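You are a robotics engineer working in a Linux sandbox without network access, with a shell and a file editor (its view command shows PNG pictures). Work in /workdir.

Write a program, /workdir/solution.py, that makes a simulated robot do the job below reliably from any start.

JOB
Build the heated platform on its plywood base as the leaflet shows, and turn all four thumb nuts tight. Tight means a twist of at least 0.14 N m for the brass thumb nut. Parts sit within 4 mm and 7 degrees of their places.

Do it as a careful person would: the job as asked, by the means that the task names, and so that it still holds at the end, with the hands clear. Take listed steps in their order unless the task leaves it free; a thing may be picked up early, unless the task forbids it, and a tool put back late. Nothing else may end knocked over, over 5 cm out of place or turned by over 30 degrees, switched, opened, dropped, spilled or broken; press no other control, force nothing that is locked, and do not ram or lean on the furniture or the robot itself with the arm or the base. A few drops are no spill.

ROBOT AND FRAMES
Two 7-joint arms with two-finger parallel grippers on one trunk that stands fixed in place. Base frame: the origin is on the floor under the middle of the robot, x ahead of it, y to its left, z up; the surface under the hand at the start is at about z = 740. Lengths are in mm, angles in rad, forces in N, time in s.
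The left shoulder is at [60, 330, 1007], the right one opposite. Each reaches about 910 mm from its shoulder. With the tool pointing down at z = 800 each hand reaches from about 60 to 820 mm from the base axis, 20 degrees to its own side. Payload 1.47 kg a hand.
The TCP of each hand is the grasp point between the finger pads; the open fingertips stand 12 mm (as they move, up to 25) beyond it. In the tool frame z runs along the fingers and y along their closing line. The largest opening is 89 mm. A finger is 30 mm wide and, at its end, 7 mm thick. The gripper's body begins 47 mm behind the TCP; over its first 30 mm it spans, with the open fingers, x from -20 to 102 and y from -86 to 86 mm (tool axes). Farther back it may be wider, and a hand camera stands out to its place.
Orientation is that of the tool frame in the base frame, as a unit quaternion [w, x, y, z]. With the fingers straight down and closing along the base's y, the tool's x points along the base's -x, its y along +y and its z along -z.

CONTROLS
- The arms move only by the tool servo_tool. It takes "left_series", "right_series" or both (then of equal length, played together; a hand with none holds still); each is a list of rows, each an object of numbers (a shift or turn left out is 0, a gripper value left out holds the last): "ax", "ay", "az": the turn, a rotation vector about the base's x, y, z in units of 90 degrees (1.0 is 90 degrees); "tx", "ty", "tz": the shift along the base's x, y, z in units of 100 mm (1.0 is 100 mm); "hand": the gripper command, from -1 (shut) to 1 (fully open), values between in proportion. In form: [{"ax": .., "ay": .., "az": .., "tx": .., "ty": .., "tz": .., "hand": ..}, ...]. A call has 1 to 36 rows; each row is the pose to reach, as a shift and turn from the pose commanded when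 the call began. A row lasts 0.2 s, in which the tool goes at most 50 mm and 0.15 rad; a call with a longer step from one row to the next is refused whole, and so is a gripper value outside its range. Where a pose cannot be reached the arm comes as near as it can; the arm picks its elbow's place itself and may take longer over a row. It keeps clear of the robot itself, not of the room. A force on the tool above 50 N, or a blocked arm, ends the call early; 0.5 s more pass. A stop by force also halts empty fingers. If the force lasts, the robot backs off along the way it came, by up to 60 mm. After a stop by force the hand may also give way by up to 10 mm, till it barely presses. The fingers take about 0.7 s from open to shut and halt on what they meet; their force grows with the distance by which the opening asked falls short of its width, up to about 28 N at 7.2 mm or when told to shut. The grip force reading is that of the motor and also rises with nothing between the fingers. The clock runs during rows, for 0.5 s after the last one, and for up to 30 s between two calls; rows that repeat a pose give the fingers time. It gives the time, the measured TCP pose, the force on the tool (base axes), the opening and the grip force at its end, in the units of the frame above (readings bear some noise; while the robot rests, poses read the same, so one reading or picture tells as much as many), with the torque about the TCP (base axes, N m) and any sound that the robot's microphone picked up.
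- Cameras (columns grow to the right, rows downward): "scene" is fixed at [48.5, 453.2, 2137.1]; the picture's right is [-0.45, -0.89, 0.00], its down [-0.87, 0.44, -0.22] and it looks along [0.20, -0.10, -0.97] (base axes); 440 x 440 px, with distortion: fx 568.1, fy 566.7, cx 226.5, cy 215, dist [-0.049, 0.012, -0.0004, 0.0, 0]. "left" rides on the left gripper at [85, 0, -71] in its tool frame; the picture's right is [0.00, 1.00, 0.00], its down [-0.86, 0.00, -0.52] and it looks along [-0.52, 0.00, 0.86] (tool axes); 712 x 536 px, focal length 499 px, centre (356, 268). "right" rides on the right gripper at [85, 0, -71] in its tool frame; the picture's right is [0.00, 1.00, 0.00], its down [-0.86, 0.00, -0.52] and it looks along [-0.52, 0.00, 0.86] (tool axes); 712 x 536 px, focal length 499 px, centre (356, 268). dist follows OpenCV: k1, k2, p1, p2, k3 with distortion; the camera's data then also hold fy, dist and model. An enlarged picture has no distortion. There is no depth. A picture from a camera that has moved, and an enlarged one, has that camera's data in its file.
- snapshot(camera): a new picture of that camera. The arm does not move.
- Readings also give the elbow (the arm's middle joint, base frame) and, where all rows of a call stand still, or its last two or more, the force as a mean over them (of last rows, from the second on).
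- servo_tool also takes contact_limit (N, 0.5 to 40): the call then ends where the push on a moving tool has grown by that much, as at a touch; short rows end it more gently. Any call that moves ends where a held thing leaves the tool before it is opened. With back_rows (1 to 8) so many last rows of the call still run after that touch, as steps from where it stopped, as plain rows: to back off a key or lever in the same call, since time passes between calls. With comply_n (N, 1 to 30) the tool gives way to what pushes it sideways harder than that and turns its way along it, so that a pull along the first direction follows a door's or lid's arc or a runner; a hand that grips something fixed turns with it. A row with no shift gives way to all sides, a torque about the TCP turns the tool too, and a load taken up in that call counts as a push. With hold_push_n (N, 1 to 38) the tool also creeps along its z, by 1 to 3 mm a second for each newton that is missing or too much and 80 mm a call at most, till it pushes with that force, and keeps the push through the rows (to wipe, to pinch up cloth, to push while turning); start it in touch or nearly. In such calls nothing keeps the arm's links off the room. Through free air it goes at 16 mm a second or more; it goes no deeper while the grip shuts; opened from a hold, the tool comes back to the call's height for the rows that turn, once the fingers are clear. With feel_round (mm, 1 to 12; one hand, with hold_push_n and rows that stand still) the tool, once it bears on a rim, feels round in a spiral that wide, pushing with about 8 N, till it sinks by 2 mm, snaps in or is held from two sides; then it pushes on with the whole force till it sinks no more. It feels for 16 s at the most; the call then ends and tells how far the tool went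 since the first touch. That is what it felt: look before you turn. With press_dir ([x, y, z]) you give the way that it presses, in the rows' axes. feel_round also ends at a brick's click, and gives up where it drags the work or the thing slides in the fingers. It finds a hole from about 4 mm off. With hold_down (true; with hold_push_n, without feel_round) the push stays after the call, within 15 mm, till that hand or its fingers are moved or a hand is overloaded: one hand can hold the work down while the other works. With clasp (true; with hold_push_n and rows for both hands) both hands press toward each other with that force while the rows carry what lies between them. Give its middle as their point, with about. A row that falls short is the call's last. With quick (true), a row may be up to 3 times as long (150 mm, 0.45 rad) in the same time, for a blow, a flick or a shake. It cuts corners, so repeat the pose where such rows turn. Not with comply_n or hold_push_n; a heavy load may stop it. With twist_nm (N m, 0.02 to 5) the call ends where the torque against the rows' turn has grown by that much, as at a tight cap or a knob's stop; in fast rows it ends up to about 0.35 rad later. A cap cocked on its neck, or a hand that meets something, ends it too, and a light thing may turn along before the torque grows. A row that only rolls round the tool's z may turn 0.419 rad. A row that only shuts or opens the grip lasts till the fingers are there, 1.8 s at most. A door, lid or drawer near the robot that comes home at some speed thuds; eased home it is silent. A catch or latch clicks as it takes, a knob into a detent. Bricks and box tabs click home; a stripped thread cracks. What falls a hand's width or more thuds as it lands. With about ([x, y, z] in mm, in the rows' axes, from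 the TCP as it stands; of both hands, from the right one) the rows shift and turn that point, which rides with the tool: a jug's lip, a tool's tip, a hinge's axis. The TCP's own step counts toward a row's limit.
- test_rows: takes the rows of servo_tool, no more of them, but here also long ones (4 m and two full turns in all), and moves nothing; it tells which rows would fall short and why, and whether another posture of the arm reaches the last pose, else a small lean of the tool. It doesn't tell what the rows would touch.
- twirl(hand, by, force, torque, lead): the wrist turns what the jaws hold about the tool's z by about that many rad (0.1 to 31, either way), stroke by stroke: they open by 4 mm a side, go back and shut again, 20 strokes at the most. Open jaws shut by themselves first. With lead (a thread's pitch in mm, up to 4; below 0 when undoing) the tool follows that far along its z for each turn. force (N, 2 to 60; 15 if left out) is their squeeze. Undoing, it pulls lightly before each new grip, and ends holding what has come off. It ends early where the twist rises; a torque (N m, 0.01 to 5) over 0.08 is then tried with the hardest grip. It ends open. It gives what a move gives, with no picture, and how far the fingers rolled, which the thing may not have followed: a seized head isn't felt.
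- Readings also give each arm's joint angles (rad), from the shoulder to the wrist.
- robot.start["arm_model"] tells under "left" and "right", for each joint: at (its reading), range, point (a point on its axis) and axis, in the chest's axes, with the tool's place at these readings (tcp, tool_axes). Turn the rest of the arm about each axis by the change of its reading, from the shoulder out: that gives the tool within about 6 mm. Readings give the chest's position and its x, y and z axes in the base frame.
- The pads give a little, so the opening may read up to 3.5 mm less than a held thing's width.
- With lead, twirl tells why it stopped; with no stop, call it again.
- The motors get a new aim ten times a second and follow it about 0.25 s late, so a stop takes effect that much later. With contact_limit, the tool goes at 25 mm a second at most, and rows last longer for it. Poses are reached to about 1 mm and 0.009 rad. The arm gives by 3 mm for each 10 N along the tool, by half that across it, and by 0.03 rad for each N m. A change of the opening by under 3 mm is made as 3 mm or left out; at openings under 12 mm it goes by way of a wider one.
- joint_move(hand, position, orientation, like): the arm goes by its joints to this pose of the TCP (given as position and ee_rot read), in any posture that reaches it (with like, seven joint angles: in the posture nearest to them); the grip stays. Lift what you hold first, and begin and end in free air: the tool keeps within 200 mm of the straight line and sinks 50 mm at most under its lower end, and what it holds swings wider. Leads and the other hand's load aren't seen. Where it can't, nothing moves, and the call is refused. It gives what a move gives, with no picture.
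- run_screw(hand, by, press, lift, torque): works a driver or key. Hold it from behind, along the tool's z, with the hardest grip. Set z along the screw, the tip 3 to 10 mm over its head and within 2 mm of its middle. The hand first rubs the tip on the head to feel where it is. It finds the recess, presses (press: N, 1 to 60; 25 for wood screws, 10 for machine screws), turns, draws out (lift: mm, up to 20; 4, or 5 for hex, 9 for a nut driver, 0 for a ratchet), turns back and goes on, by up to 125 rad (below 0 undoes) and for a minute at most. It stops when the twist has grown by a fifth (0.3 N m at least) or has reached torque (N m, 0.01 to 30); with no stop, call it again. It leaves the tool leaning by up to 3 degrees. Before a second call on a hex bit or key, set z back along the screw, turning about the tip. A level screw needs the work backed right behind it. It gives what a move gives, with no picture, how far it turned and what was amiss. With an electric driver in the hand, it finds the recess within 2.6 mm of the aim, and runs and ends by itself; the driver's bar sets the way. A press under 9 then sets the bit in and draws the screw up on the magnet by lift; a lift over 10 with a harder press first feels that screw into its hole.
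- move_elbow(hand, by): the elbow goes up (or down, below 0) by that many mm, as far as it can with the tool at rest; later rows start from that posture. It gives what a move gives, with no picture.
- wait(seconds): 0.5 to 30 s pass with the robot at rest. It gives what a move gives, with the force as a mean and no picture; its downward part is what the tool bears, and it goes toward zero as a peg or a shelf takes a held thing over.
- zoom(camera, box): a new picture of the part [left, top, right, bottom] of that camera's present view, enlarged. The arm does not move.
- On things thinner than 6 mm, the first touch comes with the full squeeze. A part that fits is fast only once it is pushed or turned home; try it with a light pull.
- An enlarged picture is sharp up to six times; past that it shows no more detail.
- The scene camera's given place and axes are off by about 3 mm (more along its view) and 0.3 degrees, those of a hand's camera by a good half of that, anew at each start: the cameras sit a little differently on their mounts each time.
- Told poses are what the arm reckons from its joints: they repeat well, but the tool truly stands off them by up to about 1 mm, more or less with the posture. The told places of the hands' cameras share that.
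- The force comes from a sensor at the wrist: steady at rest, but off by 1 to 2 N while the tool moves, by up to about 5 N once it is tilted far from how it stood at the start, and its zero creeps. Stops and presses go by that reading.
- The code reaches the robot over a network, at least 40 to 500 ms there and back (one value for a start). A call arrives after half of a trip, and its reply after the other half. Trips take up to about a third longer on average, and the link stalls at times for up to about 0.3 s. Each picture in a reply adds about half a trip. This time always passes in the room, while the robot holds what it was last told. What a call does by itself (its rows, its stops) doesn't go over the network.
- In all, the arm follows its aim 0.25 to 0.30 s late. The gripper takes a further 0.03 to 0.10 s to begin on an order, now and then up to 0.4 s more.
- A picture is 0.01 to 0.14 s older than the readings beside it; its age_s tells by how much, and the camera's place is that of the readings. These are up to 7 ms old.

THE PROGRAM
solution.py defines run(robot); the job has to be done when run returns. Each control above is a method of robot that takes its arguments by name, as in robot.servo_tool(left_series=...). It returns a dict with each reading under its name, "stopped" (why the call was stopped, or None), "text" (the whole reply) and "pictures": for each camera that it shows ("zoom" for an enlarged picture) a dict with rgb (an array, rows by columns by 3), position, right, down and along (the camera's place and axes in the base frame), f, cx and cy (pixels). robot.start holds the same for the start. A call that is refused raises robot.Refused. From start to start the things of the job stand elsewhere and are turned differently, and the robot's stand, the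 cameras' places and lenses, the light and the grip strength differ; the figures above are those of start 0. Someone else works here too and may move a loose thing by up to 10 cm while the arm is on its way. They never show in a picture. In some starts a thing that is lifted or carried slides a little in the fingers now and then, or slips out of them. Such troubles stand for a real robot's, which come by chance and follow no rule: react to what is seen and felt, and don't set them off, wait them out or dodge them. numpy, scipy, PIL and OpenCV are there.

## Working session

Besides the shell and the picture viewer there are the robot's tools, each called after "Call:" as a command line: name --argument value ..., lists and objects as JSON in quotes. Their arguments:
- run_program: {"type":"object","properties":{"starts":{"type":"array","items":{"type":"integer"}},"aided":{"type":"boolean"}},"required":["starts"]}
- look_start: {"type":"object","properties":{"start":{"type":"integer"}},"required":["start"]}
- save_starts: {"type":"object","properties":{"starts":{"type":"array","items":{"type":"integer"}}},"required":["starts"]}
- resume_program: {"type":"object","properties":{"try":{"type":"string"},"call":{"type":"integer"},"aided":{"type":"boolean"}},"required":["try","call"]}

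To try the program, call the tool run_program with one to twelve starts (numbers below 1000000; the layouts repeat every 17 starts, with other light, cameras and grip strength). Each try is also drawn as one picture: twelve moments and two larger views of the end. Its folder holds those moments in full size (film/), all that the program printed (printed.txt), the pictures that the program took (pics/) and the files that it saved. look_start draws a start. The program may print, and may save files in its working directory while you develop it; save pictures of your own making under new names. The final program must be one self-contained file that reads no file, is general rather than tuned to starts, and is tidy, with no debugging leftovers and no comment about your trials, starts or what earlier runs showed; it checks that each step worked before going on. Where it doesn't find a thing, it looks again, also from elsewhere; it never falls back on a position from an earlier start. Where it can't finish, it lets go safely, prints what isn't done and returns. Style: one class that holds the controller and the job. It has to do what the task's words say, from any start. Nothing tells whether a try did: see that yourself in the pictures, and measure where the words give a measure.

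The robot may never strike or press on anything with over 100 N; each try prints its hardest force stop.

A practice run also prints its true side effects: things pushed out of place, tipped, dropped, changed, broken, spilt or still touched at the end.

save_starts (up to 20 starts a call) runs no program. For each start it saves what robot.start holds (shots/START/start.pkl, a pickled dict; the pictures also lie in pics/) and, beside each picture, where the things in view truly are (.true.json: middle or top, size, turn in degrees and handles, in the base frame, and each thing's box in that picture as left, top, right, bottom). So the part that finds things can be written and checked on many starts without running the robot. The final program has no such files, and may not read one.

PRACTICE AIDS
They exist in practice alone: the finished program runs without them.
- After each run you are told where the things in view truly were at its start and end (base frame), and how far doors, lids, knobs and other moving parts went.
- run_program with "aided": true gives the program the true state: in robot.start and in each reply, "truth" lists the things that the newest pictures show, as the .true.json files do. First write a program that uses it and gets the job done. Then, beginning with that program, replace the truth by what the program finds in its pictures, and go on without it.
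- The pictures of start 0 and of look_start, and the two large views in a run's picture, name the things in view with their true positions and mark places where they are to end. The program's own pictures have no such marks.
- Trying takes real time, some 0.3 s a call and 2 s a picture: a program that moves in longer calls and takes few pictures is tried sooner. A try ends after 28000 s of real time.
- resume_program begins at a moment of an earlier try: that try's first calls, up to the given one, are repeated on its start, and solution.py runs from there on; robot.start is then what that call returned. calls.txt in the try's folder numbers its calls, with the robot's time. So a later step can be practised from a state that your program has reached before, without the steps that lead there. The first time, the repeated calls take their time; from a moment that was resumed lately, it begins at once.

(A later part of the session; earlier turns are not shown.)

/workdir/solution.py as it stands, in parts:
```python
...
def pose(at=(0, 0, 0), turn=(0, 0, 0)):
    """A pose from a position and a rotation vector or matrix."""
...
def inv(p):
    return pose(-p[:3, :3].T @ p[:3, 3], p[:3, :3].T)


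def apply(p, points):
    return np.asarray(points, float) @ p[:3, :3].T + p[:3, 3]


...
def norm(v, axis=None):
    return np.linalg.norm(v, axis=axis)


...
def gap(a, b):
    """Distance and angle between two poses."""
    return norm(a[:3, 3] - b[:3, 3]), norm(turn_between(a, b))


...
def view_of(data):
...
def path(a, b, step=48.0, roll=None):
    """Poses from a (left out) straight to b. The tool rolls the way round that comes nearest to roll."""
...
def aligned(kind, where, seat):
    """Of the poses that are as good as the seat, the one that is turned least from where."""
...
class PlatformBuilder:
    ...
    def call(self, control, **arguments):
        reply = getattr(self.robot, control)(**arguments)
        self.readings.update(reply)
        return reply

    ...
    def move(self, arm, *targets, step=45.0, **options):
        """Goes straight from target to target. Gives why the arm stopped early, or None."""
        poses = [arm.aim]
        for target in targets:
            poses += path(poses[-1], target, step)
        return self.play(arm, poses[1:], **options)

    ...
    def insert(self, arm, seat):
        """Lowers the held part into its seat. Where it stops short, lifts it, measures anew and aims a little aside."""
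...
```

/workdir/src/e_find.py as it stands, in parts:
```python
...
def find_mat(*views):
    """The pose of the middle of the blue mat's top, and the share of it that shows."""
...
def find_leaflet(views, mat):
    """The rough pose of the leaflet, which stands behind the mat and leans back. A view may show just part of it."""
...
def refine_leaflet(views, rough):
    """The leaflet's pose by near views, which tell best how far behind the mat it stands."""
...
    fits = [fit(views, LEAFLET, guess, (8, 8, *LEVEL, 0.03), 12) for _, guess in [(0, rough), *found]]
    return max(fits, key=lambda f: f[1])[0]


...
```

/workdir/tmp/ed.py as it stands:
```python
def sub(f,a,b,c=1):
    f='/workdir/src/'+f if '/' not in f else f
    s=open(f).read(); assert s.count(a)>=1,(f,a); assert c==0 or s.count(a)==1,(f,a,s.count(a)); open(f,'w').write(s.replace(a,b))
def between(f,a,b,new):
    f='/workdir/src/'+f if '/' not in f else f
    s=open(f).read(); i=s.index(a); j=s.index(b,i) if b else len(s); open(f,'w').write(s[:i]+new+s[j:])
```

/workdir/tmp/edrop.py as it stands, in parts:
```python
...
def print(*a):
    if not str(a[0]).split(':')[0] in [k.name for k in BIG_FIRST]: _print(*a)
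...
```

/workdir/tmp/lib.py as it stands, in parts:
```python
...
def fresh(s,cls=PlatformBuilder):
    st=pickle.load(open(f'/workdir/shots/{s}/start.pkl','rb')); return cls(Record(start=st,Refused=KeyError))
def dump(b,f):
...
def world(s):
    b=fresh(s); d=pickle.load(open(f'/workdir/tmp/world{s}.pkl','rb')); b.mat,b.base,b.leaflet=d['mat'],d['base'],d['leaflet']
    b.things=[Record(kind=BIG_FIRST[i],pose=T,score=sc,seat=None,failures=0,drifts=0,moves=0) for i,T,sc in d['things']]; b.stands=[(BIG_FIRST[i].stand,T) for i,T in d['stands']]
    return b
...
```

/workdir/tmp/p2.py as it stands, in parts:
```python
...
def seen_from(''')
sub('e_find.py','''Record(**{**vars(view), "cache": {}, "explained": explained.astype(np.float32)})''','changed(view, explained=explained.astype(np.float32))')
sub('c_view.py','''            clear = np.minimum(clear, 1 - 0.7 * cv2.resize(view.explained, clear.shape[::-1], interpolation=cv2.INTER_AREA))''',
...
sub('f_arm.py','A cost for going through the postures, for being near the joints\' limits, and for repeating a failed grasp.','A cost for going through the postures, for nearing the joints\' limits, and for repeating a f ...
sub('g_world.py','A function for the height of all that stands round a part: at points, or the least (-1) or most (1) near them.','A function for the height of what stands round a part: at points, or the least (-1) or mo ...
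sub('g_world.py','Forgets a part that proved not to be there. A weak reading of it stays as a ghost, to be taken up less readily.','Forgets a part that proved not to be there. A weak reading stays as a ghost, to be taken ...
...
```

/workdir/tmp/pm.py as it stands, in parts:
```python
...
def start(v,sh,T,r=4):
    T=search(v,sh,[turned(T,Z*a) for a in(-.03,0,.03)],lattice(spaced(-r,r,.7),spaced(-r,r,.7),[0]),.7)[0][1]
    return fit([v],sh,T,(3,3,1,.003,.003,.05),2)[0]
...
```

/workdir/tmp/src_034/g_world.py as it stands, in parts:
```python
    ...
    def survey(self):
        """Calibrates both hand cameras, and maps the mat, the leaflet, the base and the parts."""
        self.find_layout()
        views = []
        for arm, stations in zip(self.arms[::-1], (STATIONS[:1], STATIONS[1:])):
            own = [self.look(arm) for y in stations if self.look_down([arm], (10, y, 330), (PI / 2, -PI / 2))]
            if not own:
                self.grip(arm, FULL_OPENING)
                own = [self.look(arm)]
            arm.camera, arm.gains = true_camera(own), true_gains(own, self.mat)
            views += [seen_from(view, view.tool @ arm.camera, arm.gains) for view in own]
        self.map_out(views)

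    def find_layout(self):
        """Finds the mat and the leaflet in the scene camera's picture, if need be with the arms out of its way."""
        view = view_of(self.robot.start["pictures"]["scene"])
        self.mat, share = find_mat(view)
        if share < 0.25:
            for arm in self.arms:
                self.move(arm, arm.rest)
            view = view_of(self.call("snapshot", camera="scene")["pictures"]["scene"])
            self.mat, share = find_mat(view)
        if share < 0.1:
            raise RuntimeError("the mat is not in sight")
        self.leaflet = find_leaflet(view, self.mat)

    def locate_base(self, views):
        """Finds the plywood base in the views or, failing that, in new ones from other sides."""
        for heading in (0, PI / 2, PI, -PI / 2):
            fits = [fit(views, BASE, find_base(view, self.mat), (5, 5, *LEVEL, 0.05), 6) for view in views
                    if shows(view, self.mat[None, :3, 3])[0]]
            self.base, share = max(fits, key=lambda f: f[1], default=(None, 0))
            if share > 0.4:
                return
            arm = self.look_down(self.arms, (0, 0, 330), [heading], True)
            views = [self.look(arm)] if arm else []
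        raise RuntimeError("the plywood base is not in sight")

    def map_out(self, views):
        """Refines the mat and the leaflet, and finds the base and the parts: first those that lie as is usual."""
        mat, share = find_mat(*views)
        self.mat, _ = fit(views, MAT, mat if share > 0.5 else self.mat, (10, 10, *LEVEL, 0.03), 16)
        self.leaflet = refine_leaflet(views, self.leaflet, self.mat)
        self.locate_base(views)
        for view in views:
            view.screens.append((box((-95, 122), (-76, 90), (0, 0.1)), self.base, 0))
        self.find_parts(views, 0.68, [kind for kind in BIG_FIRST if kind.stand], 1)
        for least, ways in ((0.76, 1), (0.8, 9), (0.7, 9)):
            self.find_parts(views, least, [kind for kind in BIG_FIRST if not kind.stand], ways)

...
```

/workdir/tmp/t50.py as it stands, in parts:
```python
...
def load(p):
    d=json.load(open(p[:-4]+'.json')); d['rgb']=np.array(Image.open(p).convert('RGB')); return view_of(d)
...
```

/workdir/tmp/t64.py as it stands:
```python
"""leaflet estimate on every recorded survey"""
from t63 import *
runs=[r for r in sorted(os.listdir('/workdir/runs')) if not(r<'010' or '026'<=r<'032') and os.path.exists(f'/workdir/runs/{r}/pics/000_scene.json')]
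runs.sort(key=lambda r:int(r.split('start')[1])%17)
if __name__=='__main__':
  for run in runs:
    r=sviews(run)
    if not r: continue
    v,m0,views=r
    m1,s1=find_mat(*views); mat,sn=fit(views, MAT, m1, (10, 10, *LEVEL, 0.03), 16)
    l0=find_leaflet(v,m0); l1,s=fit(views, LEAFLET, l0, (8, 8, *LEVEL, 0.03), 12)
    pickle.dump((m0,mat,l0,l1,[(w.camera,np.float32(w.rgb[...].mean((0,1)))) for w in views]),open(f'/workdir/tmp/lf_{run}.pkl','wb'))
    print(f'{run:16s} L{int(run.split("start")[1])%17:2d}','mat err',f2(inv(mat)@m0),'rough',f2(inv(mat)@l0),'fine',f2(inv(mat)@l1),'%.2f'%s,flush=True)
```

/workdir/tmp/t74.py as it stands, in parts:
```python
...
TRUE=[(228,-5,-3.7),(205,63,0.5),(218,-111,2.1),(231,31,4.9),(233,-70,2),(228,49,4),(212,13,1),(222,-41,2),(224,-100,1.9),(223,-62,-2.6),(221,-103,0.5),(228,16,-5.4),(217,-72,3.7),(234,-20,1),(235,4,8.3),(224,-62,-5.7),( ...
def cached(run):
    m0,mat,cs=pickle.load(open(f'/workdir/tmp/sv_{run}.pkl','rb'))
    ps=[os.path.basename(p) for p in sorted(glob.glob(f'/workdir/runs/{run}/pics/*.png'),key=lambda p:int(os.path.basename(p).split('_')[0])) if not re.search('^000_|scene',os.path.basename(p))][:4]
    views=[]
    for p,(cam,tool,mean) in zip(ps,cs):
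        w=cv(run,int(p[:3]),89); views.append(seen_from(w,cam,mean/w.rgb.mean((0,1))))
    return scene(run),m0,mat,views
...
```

```bash
cd /workdir && python3 - <<'EOF'
import sys; sys.path.insert(0,'tmp')
from ed import *
sub('g_world.py','''        self.find_layout()
        views = []
''','''        overviews, views = self.find_layout(), []
''')
sub('g_world.py','''        self.map_out(views)

''','''        self.map_out(views, overviews)

''')
between('g_world.py','    def find_layout(self):','    def locate_base','''    def find_layout(self):
        """Roughly finds the mat, if need be with the arms out of the way, and the leaflet. Gives the views it used."""
        views = [view_of(self.robot.start["pictures"][camera]) for camera in ("left", "right", "scene")]
        self.mat, share = find_mat(views[-1])
        if share < 0.25:
            for arm in self.arms:
                self.move(arm, arm.rest)
            views.append(view_of(self.call("snapshot", camera="scene")["pictures"]["scene"]))
            self.mat, share = find_mat(views[-1])
        if share < 0.1:
            raise RuntimeError("the mat is not in sight")
        self.leaflet = find_leaflet(views, self.mat)
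        return views

''')
sub('g_world.py','def map_out(self, views):','def map_out(self, views, overviews):')
sub('g_world.py','''refine_leaflet(views, self.leaflet, self.mat)''','''refine_leaflet(views, find_leaflet(views + overviews, self.mat))''')
sub('e_find.py','''"""The leaflet's pose by near views, which tell best how far behind the mat it stands."""''','''"""The leaflet's pose by near views; its print and its back offer other edges close to the right ones."""''')
EOF
./mk; awk 'length>120' solution.py | wc -l
cat > tmp/t77.py <<'EOF'
from t74 import *
def sv(run,n):
    p=f'/workdir/runs/{run}/pics/000_{n}.png'; d=json.load(open(p[:-4]+'.json')); d['rgb']=np.array(Image.open(p).convert('RGB')); return d
for run in sys.argv[1:]:
    L=int(run.split("start")[1])%17; t0=time.time()
    v,m0,mat,views=cached(run); b=fresh(L); b.robot.start['pictures']={n:sv(run,n) for n in ('left','right','scene')}
    ov=b.find_layout(); b.map_out(views,ov); w=world(L); msg=[]
    for t in w.things:
        c=[(norm(apply(o.pose,o.kind.middle)-apply(t.pose,t.kind.middle)),o) for o in b.things if o.kind is t.kind]
        d,o=min(c,key=lambda c:c[0],default=(999,None))
        if d>4 or gap(aligned(t.kind,o.pose,t.pose),o.pose)[1]>0.15: msg.append(f'{t.kind.name} at {t.pose[:3,3].round()} d={d:.0f} '+(f'got {fp(o.pose)} {o.score:.2f}' if d<50 else ''))
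    print(f'{run:16s} L{L:2d} leaflet {f2(inv(b.mat)@b.leaflet)} n={len(b.things)}/{len(w.things)} base {gap(b.base,w.base)[0]:.1f} {time.time()-t0:.0f}s',*msg,flush=True)
EOF
cd tmp; export OMP_NUM_THREADS=1; python3 -c "import lib"; (timeout 200 python3 t77.py 034_start13211 034_start52901 & timeout 200 python3 t77.py 034_start340003 034_start88401; wait)
```

```text
0
034_start340003  L 3 leaflet ( 233.0   32.1   5.1) n=20/20 base 2.1 36s
034_start13211   L 2 leaflet ( 217.7 -107.5   2.0) n=19/20 base 0.4 48s clamp bar at [273. 243. 755.] d=129 
034_start88401   L 1 leaflet ( 205.3   63.9   0.6) n=20/20 base 2.6 38s
034_start52901   L14 leaflet ( 235.0    4.6   8.1) n=19/19 base 3.3 66s heater at [590. 649. 760.] d=4 got [587.09  652.164 759.18 ] r[  0.044   0.059 -89.891] 0.95 wall at [682. 601. 760.] d=5 got [678.72  604.512 759.433] r[ 0.065 -0.032 90.107] 0.88 spacer at [451. 742. 748.] d=5 got [447.621 745.353 747.992] r[ 89.277 -13.364 -13.364] 0.85
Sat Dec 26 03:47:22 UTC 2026
```

```bash
cd /workdir && cp solution.py tmp/solution_035.py && rm -rf tmp/src_035 && cp -r src tmp/src_035 && diff tmp/solution_032.py solution.py; cat > tmp/t78.py <<'EOF'
from t74 import *
for s in sorted(int(d) for d in os.listdir('/workdir/shots') if d.isdigit()):
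    b=fresh(s); L=s%17; mat=pose((403+offs[L][0],290+offs[L][1],750))
    try: b.find_layout()
    except Exception as e: print(s,L,'needs a move',repr(e)[:60]); continue
    r=inv(mat)@b.leaflet; e=np.r_[r[:2,3],np.degrees(np.arctan2(r[1,0],r[0,0]))]-TRUE[L]
    print(s,L,f2(inv(mat)@b.mat),e.round(),'BAD' if abs(e[0])>30 or abs(e[1])>50 or gap(mat,b.mat)[0]>35 else '',flush=True)
EOF
cd tmp; OMP_NUM_THREADS=1 nohup timeout 1500 python3 t78.py > t78.txt 2>&1 &
```

```text
736c736
< def find_mat(view):
---
> def find_mat(*views):
740c740,741
<     blue = (shows(view, grid) & bluish(colours_at(view, grid))).reshape(len(xs), len(ys)).astype(np.float32)
---
>     blue = np.any([shows(view, grid) & bluish(colours_at(view, grid)) for view in views], 0)
>     blue = blue.reshape(len(xs), len(ys)).astype(np.float32)
780,784c781,798
< def find_leaflet(view, mat):
<     """The pose of the leaflet, which stands behind the mat and leans back."""
<     guesses = turns_within(mat @ pose((260, 0, TABLE - MAT_TOP)) @ spin(Y, LEAFLET_LEAN), 0.2, 0.02)
<     shifts = lattice(spaced(-90, 90, 6), spaced(-240, 240, 6), [0]) @ mat[:3, :3].T
<     return max(search(view, LEAFLET, guesses, shifts, 6, ()), key=lambda f: f[0], default=(0, guesses[10]))[1]
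---
> def find_leaflet(views, mat):
>     """The rough pose of the leaflet, which stands behind the mat and leans back. A view may show just part of it."""
>     def best_near(guess):
>         scores = sum(edge_scores(view, *edges_in(view, LEAFLET, guess, None, 200)[::2], shifts,
>                                  max(2, round(5 * scale_on_mat(view)))) for view in views)
>         return scores.max(), shifted(guess, shifts[scores.argmax()])
>     shifts = lattice(spaced(-72, 72, 6), spaced(-54, 54, 6), [0]) @ mat[:3, :3].T
>     starts = [mat @ pose((255, y, TABLE - MAT_TOP)) @ spin(Y, LEAFLET_LEAN) for y in spaced(-228, 228, 114)]
>     found = [best_near(guess) for start in starts for guess in turns_within(start, 0.26, 0.02)]
>     return max(found, key=lambda f: f[0])[1]
> 
> 
> def refine_leaflet(views, rough):
>     """The leaflet's pose by near views; its print and its back offer other edges close to the right ones."""
>     turns, shifts = turns_within(rough, 0.06, 0.01), shifts_within(12, 3)
>     found = [f for view in views for f in search(view, LEAFLET, turns, shifts, 3, ())[:1]]
>     fits = [fit(views, LEAFLET, guess, (8, 8, *LEVEL, 0.03), 12) for _, guess in [(0, rough), *found]]
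>     return max(fits, key=lambda f: f[1])[0]
1428,1429c1442
<         self.find_layout()
<         views = []
---
>         overviews, views = self.find_layout(), []
1437c1450
<         self.map_out(views)
---
>         self.map_out(views, overviews)
1440,1442c1453,1455
<         """Finds the mat and the leaflet in the scene camera's picture, if need be with the arms out of its way."""
<         view = view_of(self.robot.start["pictures"]["scene"])
<         self.mat, share = find_mat(view)
---
>         """Roughly finds the mat, if need be with the arms out of the way, and the leaflet. Gives the views it used."""
>         views = [view_of(self.robot.start["pictures"][camera]) for camera in ("left", "right", "scene")]
>         self.mat, share = find_mat(views[-1])
1446,1447c1459,1460
<             view = view_of(self.call("snapshot", camera="scene")["pictures"]["scene"])
<             self.mat, share = find_mat(view)
---
>             views.append(view_of(self.call("snapshot", camera="scene")["pictures"]["scene"]))
>             self.mat, share = find_mat(views[-1])
1450c1463,1464
<         self.leaflet = find_leaflet(view, self.mat)
---
>         self.leaflet = find_leaflet(views, self.mat)
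>         return views
1464c1478
<     def map_out(self, views):
---
>     def map_out(self, views, overviews):
1466,1467c1480,1482
<         self.mat, _ = fit(views, MAT, self.mat, (10, 10, *LEVEL, 0.03), 16)
<         self.leaflet, _ = fit(views, LEAFLET, self.leaflet, (8, 8, *LEVEL, 0.03), 12)
---
>         mat, share = find_mat(*views)
>         self.mat, _ = fit(views, MAT, mat if share > 0.5 else self.mat, (10, 10, *LEVEL, 0.03), 16)
>         self.leaflet = refine_leaflet(views, find_leaflet(views + overviews, self.mat))
```

Call:
run_program --starts '[13211,680019,103705,425059,5670,986010,32311,209881,612014,74803,139089,360611]' --aided false

```text
start 13211: the program ran to its end; ended at 1367 s after 459 calls; force stops 0; side effects: none; picture: runs/035_start13211/film.png
truly, at the start (base frame, mm): platform wall middle [531.0, 452.0, 767.0], turned -90.0 degrees; clamp bar middle [273.0, 243.0, 755.0], turned -123.0 degrees; idler roller middle [408.0, 355.0, 769.0], turned -90.0 degrees; platform wall middle [531.0, -72.0, 767.0], turned -90.0 degrees; clamp bar middle [285.0, 114.0, 755.0], turned -90.0 degrees; geared roller middle [414.0, 25.0, 769.0], turned -90.0 degrees; nylon spacer middle [338.0, 563.0, 761.0], turned 170.0 degrees; bearing block middle [579.0, 363.0, 746.0], turned -54.0 degrees; nylon spacer middle [348.0, 477.0, 761.0], turned 77.0 degrees; bearing block middle [397.0, 573.0, 761.0], turned -33.0 degrees; nylon spacer middle [384.0, 397.0, 761.0], turned -87.0 degrees; bearing block middle [431.0, 407.0, 761.0], turned 147.0 degrees; nylon spacer middle [306.0, 464.0, 761.0], turned 88.0 degrees; bearing block middle [329.0, 410.0, 761.0], turned 87.0 degrees; platform heater middle [439.0, 500.0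, 768.0], turned -90.0 degrees; roller motor middle [428.0, -101.0, 765.0], turned 17.0 degrees
truly, at the end (base frame, mm): platform wall middle [484.0, 203.0, 767.0], turned -90.0 degrees; clamp bar middle [468.0, 203.0, 788.0], turned -90.0 degrees; idler roller middle [423.0, 275.0, 779.0], turned -90.0 degrees; platform wall middle [360.0, 203.0, 767.0], turned -90.0 degrees; clamp bar middle [376.0, 203.0, 788.0], turned -90.0 degrees; geared roller middle [428.0, 131.0, 779.0], turned -90.0 degrees; bearing block middle [361.0, 131.0, 776.0], turned 90.0 degrees; nylon spacer middle [468.0, 157.0, 771.0], turned 40.0 degrees; bearing block middle [360.0, 275.0, 776.0], turned -90.0 degrees; nylon spacer middle [469.0, 249.0, 771.0], turned -83.0 degrees; bearing block middle [485.0, 275.0, 776.0], turned 90.0 degrees; nylon spacer middle [377.0, 249.0, 771.0], turned 9.0 degrees; bearing block middle [484.0, 131.0, 776.0], turned 90.0 degrees; platform heater middle [422.0, 203.0, 790.0], turned -90.0 degrees; roller motor middle [467.0, 102.0, 775.0], turned -90.0 degrees; brass thumb nut middle [376.0, 157.0, 800.0], turned -9.0 degrees
thumb nut: tight, it bears 0.24 N m
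thumb nut: tight, it bears 0.30 N m
thumb nut: tight, it bears 0.30 N m
thumb nut: tight, it bears 0.31 N m
The platform is built.

start 680019: the program ran to its end; ended at 1450 s after 482 calls; force stops 0; side effects: none; picture: runs/035_start680019/film.png
truly, at the start (base frame, mm): platform wall middle [531.0, 452.0, 767.0], turned -90.0 degrees; clamp bar middle [273.0, 243.0, 755.0], turned -123.0 degrees; idler roller middle [408.0, 355.0, 769.0], turned -90.0 degrees; platform wall middle [531.0, -72.0, 767.0], turned -90.0 degrees; clamp bar middle [285.0, 114.0, 755.0], turned -90.0 degrees; geared roller middle [414.0, 25.0, 769.0], turned -90.0 degrees; nylon spacer middle [338.0, 563.0, 761.0], turned 170.0 degrees; bearing block middle [579.0, 363.0, 746.0], turned -54.0 degrees; nylon spacer middle [348.0, 477.0, 761.0], turned 77.0 degrees; bearing block middle [397.0, 573.0, 761.0], turned -33.0 degrees; nylon spacer middle [384.0, 397.0, 761.0], turned -87.0 degrees; bearing block middle [431.0, 407.0, 761.0], turned 147.0 degrees; nylon spacer middle [306.0, 464.0, 761.0], turned 88.0 degrees; bearing block middle [329.0, 410.0, 761.0], turned 87.0 degrees; platform heater middle [439.0, 500.0, 768.0], turned -90.0 degrees; roller motor middle [428.0, -101.0, 765.0], turned 17.0 degrees
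truly, at the end (base frame, mm): platform wall middle [485.0, 203.0, 767.0], turned -91.0 degrees; clamp bar middle [377.0, 205.0, 788.0], turned -91.0 degrees; idler roller middle [424.0, 276.0, 779.0], turned -91.0 degrees; platform wall middle [361.0, 205.0, 767.0], turned -91.0 degrees; clamp bar middle [469.0, 203.0, 788.0], turned -91.0 degrees; geared roller middle [428.0, 131.0, 779.0], turned -91.0 degrees; bearing block middle [359.0, 132.0, 776.0], turned 89.0 degrees; nylon spacer middle [468.0, 157.0, 771.0], turned 66.0 degrees; bearing block middle [362.0, 277.0, 776.0], turned -91.0 degrees; nylon spacer middle [470.0, 249.0, 771.0], turned -94.0 degrees; bearing block middle [486.0, 275.0, 776.0], turned 89.0 degrees; nylon spacer middle [378.0, 250.0, 771.0], turned 18.0 degrees; bearing block middle [484.0, 131.0, 776.0], turned 90.0 degrees; platform heater middle [423.0, 203.0, 790.0], turned -90.0 degrees; roller motor middle [467.0, 103.0, 775.0], turned -91.0 degrees; brass thumb nut middle [376.0, 158.0, 800.0], turned -25.0 degrees
clamp bar: the fingers met something on the way in
clamp bar: the fingers met something on the way in
thumb nut: tight, it bears 0.25 N m
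thumb nut: tight, it bears 0.32 N m
thumb nut: tight, it bears 0.23 N m
thumb nut: tight, it bears 0.24 N m
The platform is built.

start 103705: the program ran to its end; ended at 1483 s after 466 calls; force stops 0; side effects: none; picture: runs/035_start103705/film.png
truly, at the start (base frame, mm): platform wall middle [681.0, 552.0, 767.0], turned -90.0 degrees; clamp bar middle [463.0, 306.0, 755.0], turned -105.0 degrees; idler roller middle [558.0, 455.0, 769.0], turned -90.0 degrees; platform wall middle [681.0, 28.0, 767.0], turned -90.0 degrees; clamp bar middle [420.0, 179.0, 755.0], turned 31.0 degrees; geared roller middle [564.0, 125.0, 769.0], turned -90.0 degrees; nylon spacer middle [478.0, 576.0, 761.0], turned 85.0 degrees; bearing block middle [612.0, 495.0, 761.0], turned 151.0 degrees; nylon spacer middle [487.0, 664.0, 761.0], turned 92.0 degrees; bearing block middle [551.0, 676.0, 761.0], turned 87.0 degrees; nylon spacer middle [454.0, 622.0, 761.0], turned 2.0 degrees; bearing block middle [446.0, 570.0, 761.0], turned 98.0 degrees; nylon spacer middle [474.0, 488.0, 761.0], turned 31.0 degrees; bearing block middle [533.0, 501.0, 761.0], turned 112.0 degrees; platform heater middle [589.0, 600.0, 768.0], turned -90.0 degrees; roller motor middle [625.0, 4.0, 765.0], turned 135.0 degrees
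truly, at the end (base frame, mm): platform wall middle [634.0, 303.0, 767.0], turned -90.0 degrees; clamp bar middle [619.0, 303.0, 788.0], turned -90.0 degrees; idler roller middle [572.0, 375.0, 779.0], turned -90.0 degrees; platform wall middle [510.0, 303.0, 767.0], turned -90.0 degrees; clamp bar middle [527.0, 303.0, 788.0], turned 90.0 degrees; geared roller middle [576.0, 231.0, 779.0], turned -90.0 degrees; nylon spacer middle [618.0, 258.0, 771.0], turned 55.0 degrees; bearing block middle [635.0, 375.0, 776.0], turned 90.0 degrees; bearing block middle [510.0, 231.0, 776.0], turned 90.0 degrees; nylon spacer middle [527.0, 349.0, 771.0], turned -12.0 degrees; bearing block middle [511.0, 375.0, 776.0], turned 90.0 degrees; nylon spacer middle [619.0, 349.0, 771.0], turned 37.0 degrees; bearing block middle [635.0, 231.0, 776.0], turned 90.0 degrees; platform heater middle [573.0, 303.0, 790.0], turned -90.0 degrees; roller motor middle [617.0, 202.0, 775.0], turned -90.0 degrees; brass thumb nut middle [618.0, 349.0, 800.0], turned -11.0 degrees
thumb nut: tight, it bears 0.27 N m
thumb nut: tight, it bears 0.26 N m
thumb nut: tight, it bears 0.26 N m
thumb nut: it slipped out of the fingers
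thumb nut: tight, it bears 0.25 N m
The platform is built.

start 425059: the program ran to its end; ended at 1463 s after 469 calls; force stops 0; side effects: none; picture: runs/035_start425059/film.png
truly, at the start (base frame, mm): platform wall middle [631.0, 452.0, 767.0], turned -90.0 degrees; clamp bar middle [402.0, 304.0, 755.0], turned 63.0 degrees; idler roller middle [508.0, 355.0, 769.0], turned -90.0 degrees; platform wall middle [631.0, -72.0, 767.0], turned -90.0 degrees; clamp bar middle [381.0, 94.0, 755.0], turned 35.0 degrees; geared roller middle [514.0, 25.0, 769.0], turned -90.0 degrees; nylon spacer middle [435.0, 563.0, 761.0], turned -177.0 degrees; bearing block middle [572.0, 389.0, 761.0], turned -179.0 degrees; nylon spacer middle [474.0, 575.0, 761.0], turned -45.0 degrees; bearing block middle [488.0, 410.0, 761.0], turned -154.0 degrees; nylon spacer middle [403.0, 568.0, 761.0], turned 171.0 degrees; bearing block middle [453.0, 425.0, 761.0], turned -96.0 degrees; nylon spacer middle [409.0, 488.0, 761.0], turned 28.0 degrees; bearing block middle [450.0, 527.0, 761.0], turned -105.0 degrees; platform heater middle [539.0, 500.0, 768.0], turned -90.0 degrees; roller motor middle [547.0, -96.0, 765.0], turned -64.0 degrees
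truly, at the end (base frame, mm): platform wall middle [585.0, 202.0, 767.0], turned -91.0 degrees; clamp bar middle [569.0, 203.0, 788.0], turned 89.0 degrees; idler roller middle [524.0, 275.0, 779.0], turned -91.0 degrees; platform wall middle [461.0, 204.0, 767.0], turned -91.0 degrees; clamp bar middle [478.0, 205.0, 788.0], turned 89.0 degrees; geared roller middle [528.0, 131.0, 779.0], turned -91.0 degrees; nylon spacer middle [569.0, 157.0, 771.0], turned 168.0 degrees; bearing block middle [587.0, 274.0, 776.0], turned 89.0 degrees; nylon spacer middle [478.0, 249.0, 771.0], turned -59.0 degrees; bearing block middle [584.0, 130.0, 776.0], turned 89.0 degrees; bearing block middle [462.0, 277.0, 776.0], turned -91.0 degrees; nylon spacer middle [570.0, 248.0, 771.0], turned 25.0 degrees; bearing block middle [460.0, 132.0, 776.0], turned -91.0 degrees; platform heater middle [523.0, 204.0, 790.0], turned -91.0 degrees; roller motor middle [567.0, 102.0, 775.0], turned -91.0 degrees; brass thumb nut middle [569.0, 157.0, 800.0], turned 76.0 degrees
spacer: it is not where it was
thumb nut: it slipped out of the fingers
thumb nut: tight, it bears 0.27 N m
thumb nut: tight, it bears 0.25 N m
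thumb nut: tight, it bears 0.30 N m
thumb nut: tight, it bears 0.32 N m
The platform is built.

start 5670: the program ran to its end; ended at 1616 s after 479 calls; force stops 0; side effects: none; picture: runs/035_start5670/film.png
truly, at the start (base frame, mm): platform wall middle [631.0, 602.0, 767.0], turned -90.0 degrees; clamp bar middle [372.0, 472.0, 755.0], turned -61.0 degrees; idler roller middle [508.0, 505.0, 769.0], turned -90.0 degrees; platform wall middle [631.0, 78.0, 767.0], turned -90.0 degrees; clamp bar middle [385.0, 337.0, 755.0], turned 127.0 degrees; geared roller middle [514.0, 175.0, 769.0], turned -90.0 degrees; nylon spacer middle [404.0, 727.0, 761.0], turned 5.0 degrees; bearing block middle [673.0, 557.0, 751.0], turned 38.0 degrees; nylon spacer middle [485.0, 557.0, 761.0], turned -92.0 degrees; bearing block middle [418.0, 600.0, 761.0], turned -124.0 degrees; nylon spacer middle [526.0, 727.0, 761.0], turned 150.0 degrees; bearing block middle [457.0, 598.0, 761.0], turned 71.0 degrees; nylon spacer middle [392.0, 649.0, 761.0], turned 8.0 degrees; bearing block middle [400.0, 559.0, 761.0], turned -118.0 degrees; platform heater middle [539.0, 650.0, 768.0], turned -90.0 degrees; roller motor middle [597.0, 29.0, 765.0], turned -2.0 degrees
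truly, at the end (base frame, mm): platform wall middle [584.0, 353.0, 767.0], turned -90.0 degrees; clamp bar middle [476.0, 352.0, 788.0], turned -90.0 degrees; idler roller middle [522.0, 425.0, 779.0], turned -90.0 degrees; platform wall middle [460.0, 352.0, 767.0], turned -90.0 degrees; clamp bar middle [568.0, 352.0, 788.0], turned 90.0 degrees; geared roller middle [529.0, 281.0, 779.0], turned -90.0 degrees; bearing block middle [584.0, 425.0, 776.0], turned 90.0 degrees; nylon spacer middle [568.0, 398.0, 771.0], turned -129.0 degrees; bearing block middle [460.0, 281.0, 776.0], turned -90.0 degrees; nylon spacer middle [476.0, 398.0, 771.0], turned 132.0 degrees; bearing block middle [460.0, 425.0, 776.0], turned 90.0 degrees; nylon spacer middle [568.0, 306.0, 771.0], turned -8.0 degrees; bearing block middle [585.0, 281.0, 776.0], turned -90.0 degrees; platform heater middle [522.0, 352.0, 790.0], turned -90.0 degrees; roller motor middle [568.0, 252.0, 775.0], turned -90.0 degrees; brass thumb nut middle [476.0, 307.0, 800.0], turned -21.0 degrees
wall: it slipped out of the fingers
wall: it is not where it was
clamp bar: it slipped out of the fingers
thumb nut: tight, it bears 0.25 N m
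thumb nut: tight, it bears 0.25 N m
thumb nut: tight, it bears 0.25 N m
thumb nut: tight, it bears 0.29 N m
The platform is built.

start 986010: the program ran to its end; ended at 1357 s after 438 calls; force stops 0; side effects: none; picture: runs/035_start986010/film.png
truly, at the start (base frame, mm): platform wall middle [631.0, 602.0, 767.0], turned -90.0 degrees; clamp bar middle [373.0, 447.0, 755.0], turned -51.0 degrees; idler roller middle [508.0, 505.0, 769.0], turned -90.0 degrees; platform wall middle [631.0, 78.0, 767.0], turned -90.0 degrees; clamp bar middle [369.0, 220.0, 755.0], turned -85.0 degrees; geared roller middle [513.0, 175.0, 769.0], turned -90.0 degrees; nylon spacer middle [441.0, 685.0, 761.0], turned -90.0 degrees; bearing block middle [588.0, 541.0, 761.0], turned 127.0 degrees; nylon spacer middle [428.0, 635.0, 761.0], turned 111.0 degrees; bearing block middle [394.0, 541.0, 761.0], turned -20.0 degrees; nylon spacer middle [389.0, 685.0, 761.0], turned -90.0 degrees; bearing block middle [468.0, 565.0, 761.0], turned -179.0 degrees; nylon spacer middle [460.0, 636.0, 761.0], turned 179.0 degrees; bearing block middle [403.0, 579.0, 761.0], turned -67.0 degrees; platform heater middle [539.0, 650.0, 768.0], turned -90.0 degrees; roller motor middle [383.0, 52.0, 765.0], turned 108.0 degrees
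truly, at the end (base frame, mm): platform wall middle [584.0, 353.0, 767.0], turned -91.0 degrees; clamp bar middle [569.0, 353.0, 788.0], turned -91.0 degrees; idler roller middle [524.0, 426.0, 779.0], turned -90.0 degrees; platform wall middle [460.0, 354.0, 767.0], turned -91.0 degrees; clamp bar middle [477.0, 354.0, 788.0], turned -91.0 degrees; geared roller middle [527.0, 281.0, 779.0], turned -91.0 degrees; nylon spacer middle [477.0, 400.0, 771.0], turned -155.0 degrees; bearing block middle [586.0, 425.0, 776.0], turned 89.0 degrees; nylon spacer middle [569.0, 307.0, 771.0], turned 28.0 degrees; bearing block middle [461.0, 426.0, 776.0], turned -91.0 degrees; bearing block middle [583.0, 281.0, 776.0], turned 89.0 degrees; nylon spacer middle [568.0, 400.0, 771.0], turned 129.0 degrees; bearing block middle [460.0, 282.0, 776.0], turned -91.0 degrees; platform heater middle [523.0, 354.0, 790.0], turned -91.0 degrees; roller motor middle [567.0, 253.0, 775.0], turned -90.0 degrees; brass thumb nut middle [569.0, 399.0, 800.0], turned -75.0 degrees
spacer: it is not where it was
thumb nut: tight, it bears 0.26 N m
thumb nut: tight, it bears 0.28 N m
thumb nut: tight, it bears 0.29 N m
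thumb nut: tight, it bears 0.29 N m
The platform is built.

start 32311: the program ran to its end; ended at 1297 s after 442 calls; force stops 0; side effects: none; picture: runs/035_start32311/film.png
truly, at the start (base frame, mm): platform wall middle [731.0, 602.0, 767.0], turned -90.0 degrees; clamp bar middle [645.0, 493.0, 755.0], turned 158.0 degrees; idler roller middle [608.0, 505.0, 769.0], turned -90.0 degrees; platform wall middle [731.0, 78.0, 767.0], turned -90.0 degrees; clamp bar middle [485.0, 264.0, 755.0], turned -90.0 degrees; geared roller middle [613.0, 175.0, 769.0], turned -90.0 degrees; nylon spacer middle [637.0, 560.0, 761.0], turned -98.0 degrees; bearing block middle [673.0, 575.0, 761.0], turned -90.0 degrees; nylon spacer middle [540.0, 657.0, 761.0], turned -124.0 degrees; bearing block middle [568.0, 724.0, 761.0], turned 126.0 degrees; nylon spacer middle [496.0, 623.0, 761.0], turned -34.0 degrees; bearing block middle [514.0, 583.0, 761.0], turned 174.0 degrees; nylon spacer middle [511.0, 716.0, 761.0], turned -94.0 degrees; bearing block middle [582.0, 541.0, 761.0], turned -17.0 degrees; platform heater middle [639.0, 650.0, 768.0], turned -90.0 degrees; roller motor middle [509.0, -13.0, 765.0], turned -175.0 degrees
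truly, at the end (base frame, mm): platform wall middle [684.0, 353.0, 767.0], turned -90.0 degrees; clamp bar middle [668.0, 354.0, 788.0], turned 90.0 degrees; idler roller middle [622.0, 426.0, 779.0], turned -90.0 degrees; platform wall middle [560.0, 354.0, 767.0], turned -90.0 degrees; clamp bar middle [576.0, 354.0, 788.0], turned -90.0 degrees; geared roller middle [628.0, 281.0, 779.0], turned -90.0 degrees; nylon spacer middle [668.0, 400.0, 771.0], turned -128.0 degrees; bearing block middle [684.0, 426.0, 776.0], turned -90.0 degrees; nylon spacer middle [576.0, 400.0, 771.0], turned -138.0 degrees; bearing block middle [560.0, 281.0, 776.0], turned 90.0 degrees; nylon spacer middle [668.0, 308.0, 771.0], turned -52.0 degrees; bearing block middle [559.0, 426.0, 776.0], turned 90.0 degrees; bearing block middle [684.0, 282.0, 776.0], turned -90.0 degrees; platform heater middle [622.0, 354.0, 790.0], turned -90.0 degrees; roller motor middle [668.0, 253.0, 775.0], turned -90.0 degrees; brass thumb nut middle [576.0, 308.0, 800.0], turned -147.0 degrees
thumb nut: tight, it bears 0.23 N m
thumb nut: tight, it bears 0.22 N m
thumb nut: tight, it bears 0.23 N m
thumb nut: tight, it bears 0.25 N m
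The platform is built.

start 209881: the program ran to its end; ended at 1437 s after 479 calls; force stops 0; side effects: none; picture: runs/035_start209881/film.png
truly, at the start (base frame, mm): platform wall middle [631.0, 602.0, 767.0], turned -90.0 degrees; clamp bar middle [377.0, 457.0, 755.0], turned -120.0 degrees; idler roller middle [508.0, 505.0, 769.0], turned -90.0 degrees; platform wall middle [631.0, 78.0, 767.0], turned -90.0 degrees; clamp bar middle [385.0, 264.0, 755.0], turned -90.0 degrees; geared roller middle [513.0, 175.0, 769.0], turned -90.0 degrees; nylon spacer middle [400.0, 729.0, 761.0], turned -108.0 degrees; bearing block middle [667.0, 557.0, 751.0], turned -136.0 degrees; nylon spacer middle [503.0, 575.0, 761.0], turned 120.0 degrees; bearing block middle [402.0, 543.0, 761.0], turned -113.0 degrees; nylon spacer middle [466.0, 662.0, 761.0], turned -98.0 degrees; bearing block middle [453.0, 575.0, 761.0], turned -96.0 degrees; nylon spacer middle [421.0, 668.0, 761.0], turned -34.0 degrees; bearing block middle [432.0, 627.0, 761.0], turned 124.0 degrees; platform heater middle [539.0, 650.0, 768.0], turned -90.0 degrees; roller motor middle [392.0, 16.0, 765.0], turned -116.0 degrees
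truly, at the end (base frame, mm): platform wall middle [585.0, 353.0, 767.0], turned -91.0 degrees; clamp bar middle [477.0, 354.0, 788.0], turned -91.0 degrees; idler roller middle [524.0, 425.0, 779.0], turned -90.0 degrees; platform wall middle [460.0, 354.0, 767.0], turned -90.0 degrees; clamp bar middle [568.0, 353.0, 788.0], turned -91.0 degrees; geared roller middle [527.0, 281.0, 779.0], turned -91.0 degrees; bearing block middle [586.0, 425.0, 776.0], turned -90.0 degrees; nylon spacer middle [569.0, 399.0, 771.0], turned 107.0 degrees; bearing block middle [584.0, 280.0, 776.0], turned -91.0 degrees; nylon spacer middle [568.0, 307.0, 771.0], turned -137.0 degrees; bearing block middle [461.0, 426.0, 776.0], turned -90.0 degrees; nylon spacer middle [477.0, 399.0, 771.0], turned -57.0 degrees; bearing block middle [460.0, 282.0, 776.0], turned 89.0 degrees; platform heater middle [523.0, 353.0, 790.0], turned -91.0 degrees; roller motor middle [567.0, 252.0, 775.0], turned -90.0 degrees; brass thumb nut middle [568.0, 307.0, 800.0], turned 156.0 degrees
heater: it slipped out of the fingers
thumb nut: tight, it bears 0.26 N m
thumb nut: tight, it bears 0.27 N m
thumb nut: tight, it bears 0.28 N m
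thumb nut: tight, it bears 0.27 N m
The platform is built.

start 612014: the program ran to its end; ended at 1438 s after 487 calls; force stops 0; side effects: none; picture: runs/035_start612014/film.png
truly, at the start (base frame, mm): platform wall middle [681.0, 602.0, 767.0], turned -90.0 degrees; clamp bar middle [432.0, 437.0, 755.0], turned 66.0 degrees; idler roller middle [558.0, 505.0, 769.0], turned -90.0 degrees; platform wall middle [681.0, 78.0, 767.0], turned -90.0 degrees; clamp bar middle [418.0, 205.0, 755.0], turned -170.0 degrees; geared roller middle [563.0, 175.0, 769.0], turned -90.0 degrees; nylon spacer middle [449.0, 744.0, 747.0], turned -18.0 degrees; bearing block middle [717.0, 532.0, 751.0], turned 98.0 degrees; nylon spacer middle [505.0, 612.0, 761.0], turned -66.0 degrees; bearing block middle [558.0, 553.0, 761.0], turned 174.0 degrees; nylon spacer middle [476.0, 540.0, 761.0], turned -166.0 degrees; bearing block middle [439.0, 630.0, 761.0], turned -16.0 degrees; nylon spacer middle [488.0, 680.0, 761.0], turned 62.0 degrees; bearing block middle [443.0, 575.0, 761.0], turned 0.0 degrees; platform heater middle [589.0, 650.0, 768.0], turned -90.0 degrees; roller motor middle [418.0, -43.0, 765.0], turned 145.0 degrees
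truly, at the end (base frame, mm): platform wall middle [634.0, 353.0, 767.0], turned -90.0 degrees; clamp bar middle [619.0, 353.0, 788.0], turned 90.0 degrees; idler roller middle [573.0, 425.0, 779.0], turned -90.0 degrees; platform wall middle [510.0, 354.0, 767.0], turned -90.0 degrees; clamp bar middle [527.0, 354.0, 788.0], turned -91.0 degrees; geared roller middle [578.0, 282.0, 779.0], turned -90.0 degrees; bearing block middle [635.0, 425.0, 776.0], turned 90.0 degrees; nylon spacer middle [619.0, 307.0, 771.0], turned -119.0 degrees; bearing block middle [634.0, 282.0, 776.0], turned 90.0 degrees; nylon spacer middle [619.0, 400.0, 771.0], turned -169.0 degrees; bearing block middle [511.0, 282.0, 776.0], turned -90.0 degrees; nylon spacer middle [527.0, 399.0, 771.0], turned 12.0 degrees; bearing block middle [510.0, 426.0, 776.0], turned -90.0 degrees; platform heater middle [573.0, 353.0, 790.0], turned -90.0 degrees; roller motor middle [618.0, 253.0, 775.0], turned -90.0 degrees; brass thumb nut middle [526.0, 307.0, 800.0], turned 160.0 degrees
spacer: the fingers met something on the way in
spacer: it found no way there; nothing moved
thumb nut: tight, it bears 0.23 N m
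thumb nut: tight, it bears 0.24 N m
thumb nut: tight, it bears 0.26 N m
thumb nut: tight, it bears 0.22 N m
The platform is built.

start 74803: the program ran to its end; ended at 1328 s after 438 calls; force stops 0; side effects: none; picture: runs/035_start74803/film.png
truly, at the start (base frame, mm): platform wall middle [631.0, 652.0, 767.0], turned -90.0 degrees; clamp bar middle [399.0, 500.0, 755.0], turned -107.0 degrees; idler roller middle [508.0, 555.0, 769.0], turned -90.0 degrees; platform wall middle [631.0, 128.0, 767.0], turned -90.0 degrees; clamp bar middle [385.0, 314.0, 755.0], turned -90.0 degrees; geared roller middle [514.0, 225.0, 769.0], turned -90.0 degrees; nylon spacer middle [493.0, 587.0, 761.0], turned 123.0 degrees; bearing block middle [553.0, 607.0, 761.0], turned -2.0 degrees; nylon spacer middle [505.0, 777.0, 761.0], turned -157.0 degrees; bearing block middle [451.0, 760.0, 761.0], turned -44.0 degrees; nylon spacer middle [433.0, 617.0, 761.0], turned 165.0 degrees; bearing block middle [423.0, 675.0, 761.0], turned -120.0 degrees; nylon spacer middle [446.0, 721.0, 761.0], turned 39.0 degrees; bearing block middle [393.0, 625.0, 761.0], turned 0.0 degrees; platform heater middle [539.0, 700.0, 768.0], turned -90.0 degrees; roller motor middle [563.0, 96.0, 765.0], turned 77.0 degrees
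truly, at the end (base frame, mm): platform wall middle [585.0, 402.0, 767.0], turned -91.0 degrees; clamp bar middle [569.0, 402.0, 788.0], turned -91.0 degrees; idler roller middle [524.0, 475.0, 779.0], turned -90.0 degrees; platform wall middle [460.0, 403.0, 767.0], turned -90.0 degrees; clamp bar middle [477.0, 404.0, 788.0], turned -91.0 degrees; geared roller middle [529.0, 331.0, 779.0], turned -91.0 degrees; nylon spacer middle [569.0, 449.0, 771.0], turned 90.0 degrees; bearing block middle [586.0, 474.0, 776.0], turned -90.0 degrees; nylon spacer middle [476.0, 358.0, 771.0], turned 108.0 degrees; bearing block middle [460.0, 332.0, 776.0], turned -90.0 degrees; nylon spacer middle [569.0, 357.0, 771.0], turned 105.0 degrees; bearing block middle [461.0, 475.0, 776.0], turned -90.0 degrees; nylon spacer middle [477.0, 449.0, 771.0], turned -12.0 degrees; bearing block middle [584.0, 330.0, 776.0], turned -91.0 degrees; platform heater middle [523.0, 403.0, 790.0], turned -91.0 degrees; roller motor middle [567.0, 301.0, 775.0], turned -90.0 degrees
thumb nut: tight, it bears 0.24 N m
thumb nut: tight, it bears 0.24 N m
thumb nut: tight, it bears 0.23 N m
thumb nut: tight, it bears 0.25 N m
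The platform is built.

start 139089: the program ran to its end; ended at 1312 s after 442 calls; force stops 0; side effects: none; picture: runs/035_start139089/film.png
truly, at the start (base frame, mm): platform wall middle [531.0, 552.0, 767.0], turned -90.0 degrees; clamp bar middle [270.0, 440.0, 755.0], turned 50.0 degrees; idler roller middle [408.0, 455.0, 769.0], turned -90.0 degrees; platform wall middle [531.0, 28.0, 767.0], turned -90.0 degrees; clamp bar middle [285.0, 214.0, 755.0], turned -90.0 degrees; geared roller middle [413.0, 125.0, 769.0], turned -90.0 degrees; nylon spacer middle [327.0, 635.0, 761.0], turned -13.0 degrees; bearing block middle [473.0, 525.0, 761.0], turned -90.0 degrees; nylon spacer middle [364.0, 671.0, 761.0], turned 49.0 degrees; bearing block middle [441.0, 493.0, 761.0], turned -147.0 degrees; nylon spacer middle [289.0, 635.0, 761.0], turned -90.0 degrees; bearing block middle [363.0, 515.0, 761.0], turned -1.0 degrees; nylon spacer middle [332.0, 582.0, 761.0], turned -128.0 degrees; bearing block middle [321.0, 542.0, 761.0], turned 35.0 degrees; platform heater middle [439.0, 600.0, 768.0], turned -90.0 degrees; roller motor middle [360.0, -108.0, 764.0], turned 25.0 degrees
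truly, at the end (base frame, mm): platform wall middle [484.0, 303.0, 767.0], turned -90.0 degrees; clamp bar middle [376.0, 303.0, 788.0], turned 90.0 degrees; idler roller middle [422.0, 375.0, 779.0], turned -90.0 degrees; platform wall middle [360.0, 303.0, 767.0], turned -90.0 degrees; clamp bar middle [468.0, 304.0, 788.0], turned -90.0 degrees; geared roller middle [428.0, 231.0, 779.0], turned -90.0 degrees; nylon spacer middle [468.0, 258.0, 771.0], turned -128.0 degrees; bearing block middle [484.0, 231.0, 776.0], turned -90.0 degrees; nylon spacer middle [376.0, 257.0, 771.0], turned -63.0 degrees; bearing block middle [484.0, 375.0, 776.0], turned -90.0 degrees; nylon spacer middle [376.0, 349.0, 771.0], turned 171.0 degrees; bearing block middle [359.0, 375.0, 776.0], turned -90.0 degrees; nylon spacer middle [468.0, 350.0, 771.0], turned 155.0 degrees; bearing block middle [359.0, 231.0, 776.0], turned -90.0 degrees; platform heater middle [422.0, 303.0, 790.0], turned -90.0 degrees; roller motor middle [467.0, 202.0, 775.0], turned -90.0 degrees
thumb nut: tight, it bears 0.31 N m
thumb nut: tight, it bears 0.31 N m
thumb nut: tight, it bears 0.26 N m
thumb nut: tight, it bears 0.28 N m
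The platform is built.

start 360611: the program ran to its end; ended at 1420 s after 484 calls; force stops 0; side effects: none; picture: runs/035_start360611/film.png
truly, at the start (base frame, mm): platform wall middle [631.0, 652.0, 767.0], turned -90.0 degrees; clamp bar middle [385.0, 452.0, 755.0], turned -90.0 degrees; idler roller middle [508.0, 555.0, 769.0], turned -90.0 degrees; platform wall middle [631.0, 128.0, 767.0], turned -90.0 degrees; clamp bar middle [422.0, 335.0, 755.0], turned 85.0 degrees; geared roller middle [513.0, 225.0, 769.0], turned -90.0 degrees; nylon spacer middle [461.0, 775.0, 761.0], turned 170.0 degrees; bearing block middle [679.0, 610.0, 750.0], turned 18.0 degrees; nylon spacer middle [389.0, 587.0, 761.0], turned 23.0 degrees; bearing block middle [494.0, 586.0, 761.0], turned -30.0 degrees; nylon spacer middle [425.0, 772.0, 761.0], turned -24.0 degrees; bearing block middle [539.0, 585.0, 761.0], turned -94.0 degrees; nylon spacer middle [426.0, 668.0, 761.0], turned 141.0 degrees; bearing block middle [535.0, 620.0, 761.0], turned -138.0 degrees; platform heater middle [539.0, 700.0, 768.0], turned -90.0 degrees; roller motor middle [575.0, 80.0, 765.0], turned 93.0 degrees
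truly, at the end (base frame, mm): platform wall middle [584.0, 402.0, 767.0], turned -90.0 degrees; clamp bar middle [476.0, 403.0, 788.0], turned -90.0 degrees; idler roller middle [522.0, 474.0, 779.0], turned -90.0 degrees; platform wall middle [460.0, 403.0, 767.0], turned -90.0 degrees; clamp bar middle [568.0, 403.0, 788.0], turned 90.0 degrees; geared roller middle [527.0, 330.0, 779.0], turned -90.0 degrees; nylon spacer middle [476.0, 448.0, 771.0], turned 107.0 degrees; bearing block middle [460.0, 331.0, 776.0], turned 90.0 degrees; nylon spacer middle [568.0, 448.0, 771.0], turned 12.0 degrees; bearing block middle [584.0, 330.0, 776.0], turned 90.0 degrees; bearing block middle [585.0, 474.0, 776.0], turned -90.0 degrees; nylon spacer middle [568.0, 357.0, 771.0], turned 68.0 degrees; bearing block middle [460.0, 474.0, 776.0], turned -90.0 degrees; platform heater middle [522.0, 402.0, 790.0], turned -90.0 degrees; roller motor middle [567.0, 302.0, 775.0], turned -90.0 degrees; brass thumb nut middle [568.0, 449.0, 800.0], turned 24.0 degrees
spacer: it is not where it was
thumb nut: tight, it bears 0.25 N m
thumb nut: tight, it bears 0.22 N m
thumb nut: tight, it bears 0.21 N m
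thumb nut: tight, it bears 0.22 N m
The platform is built.
```

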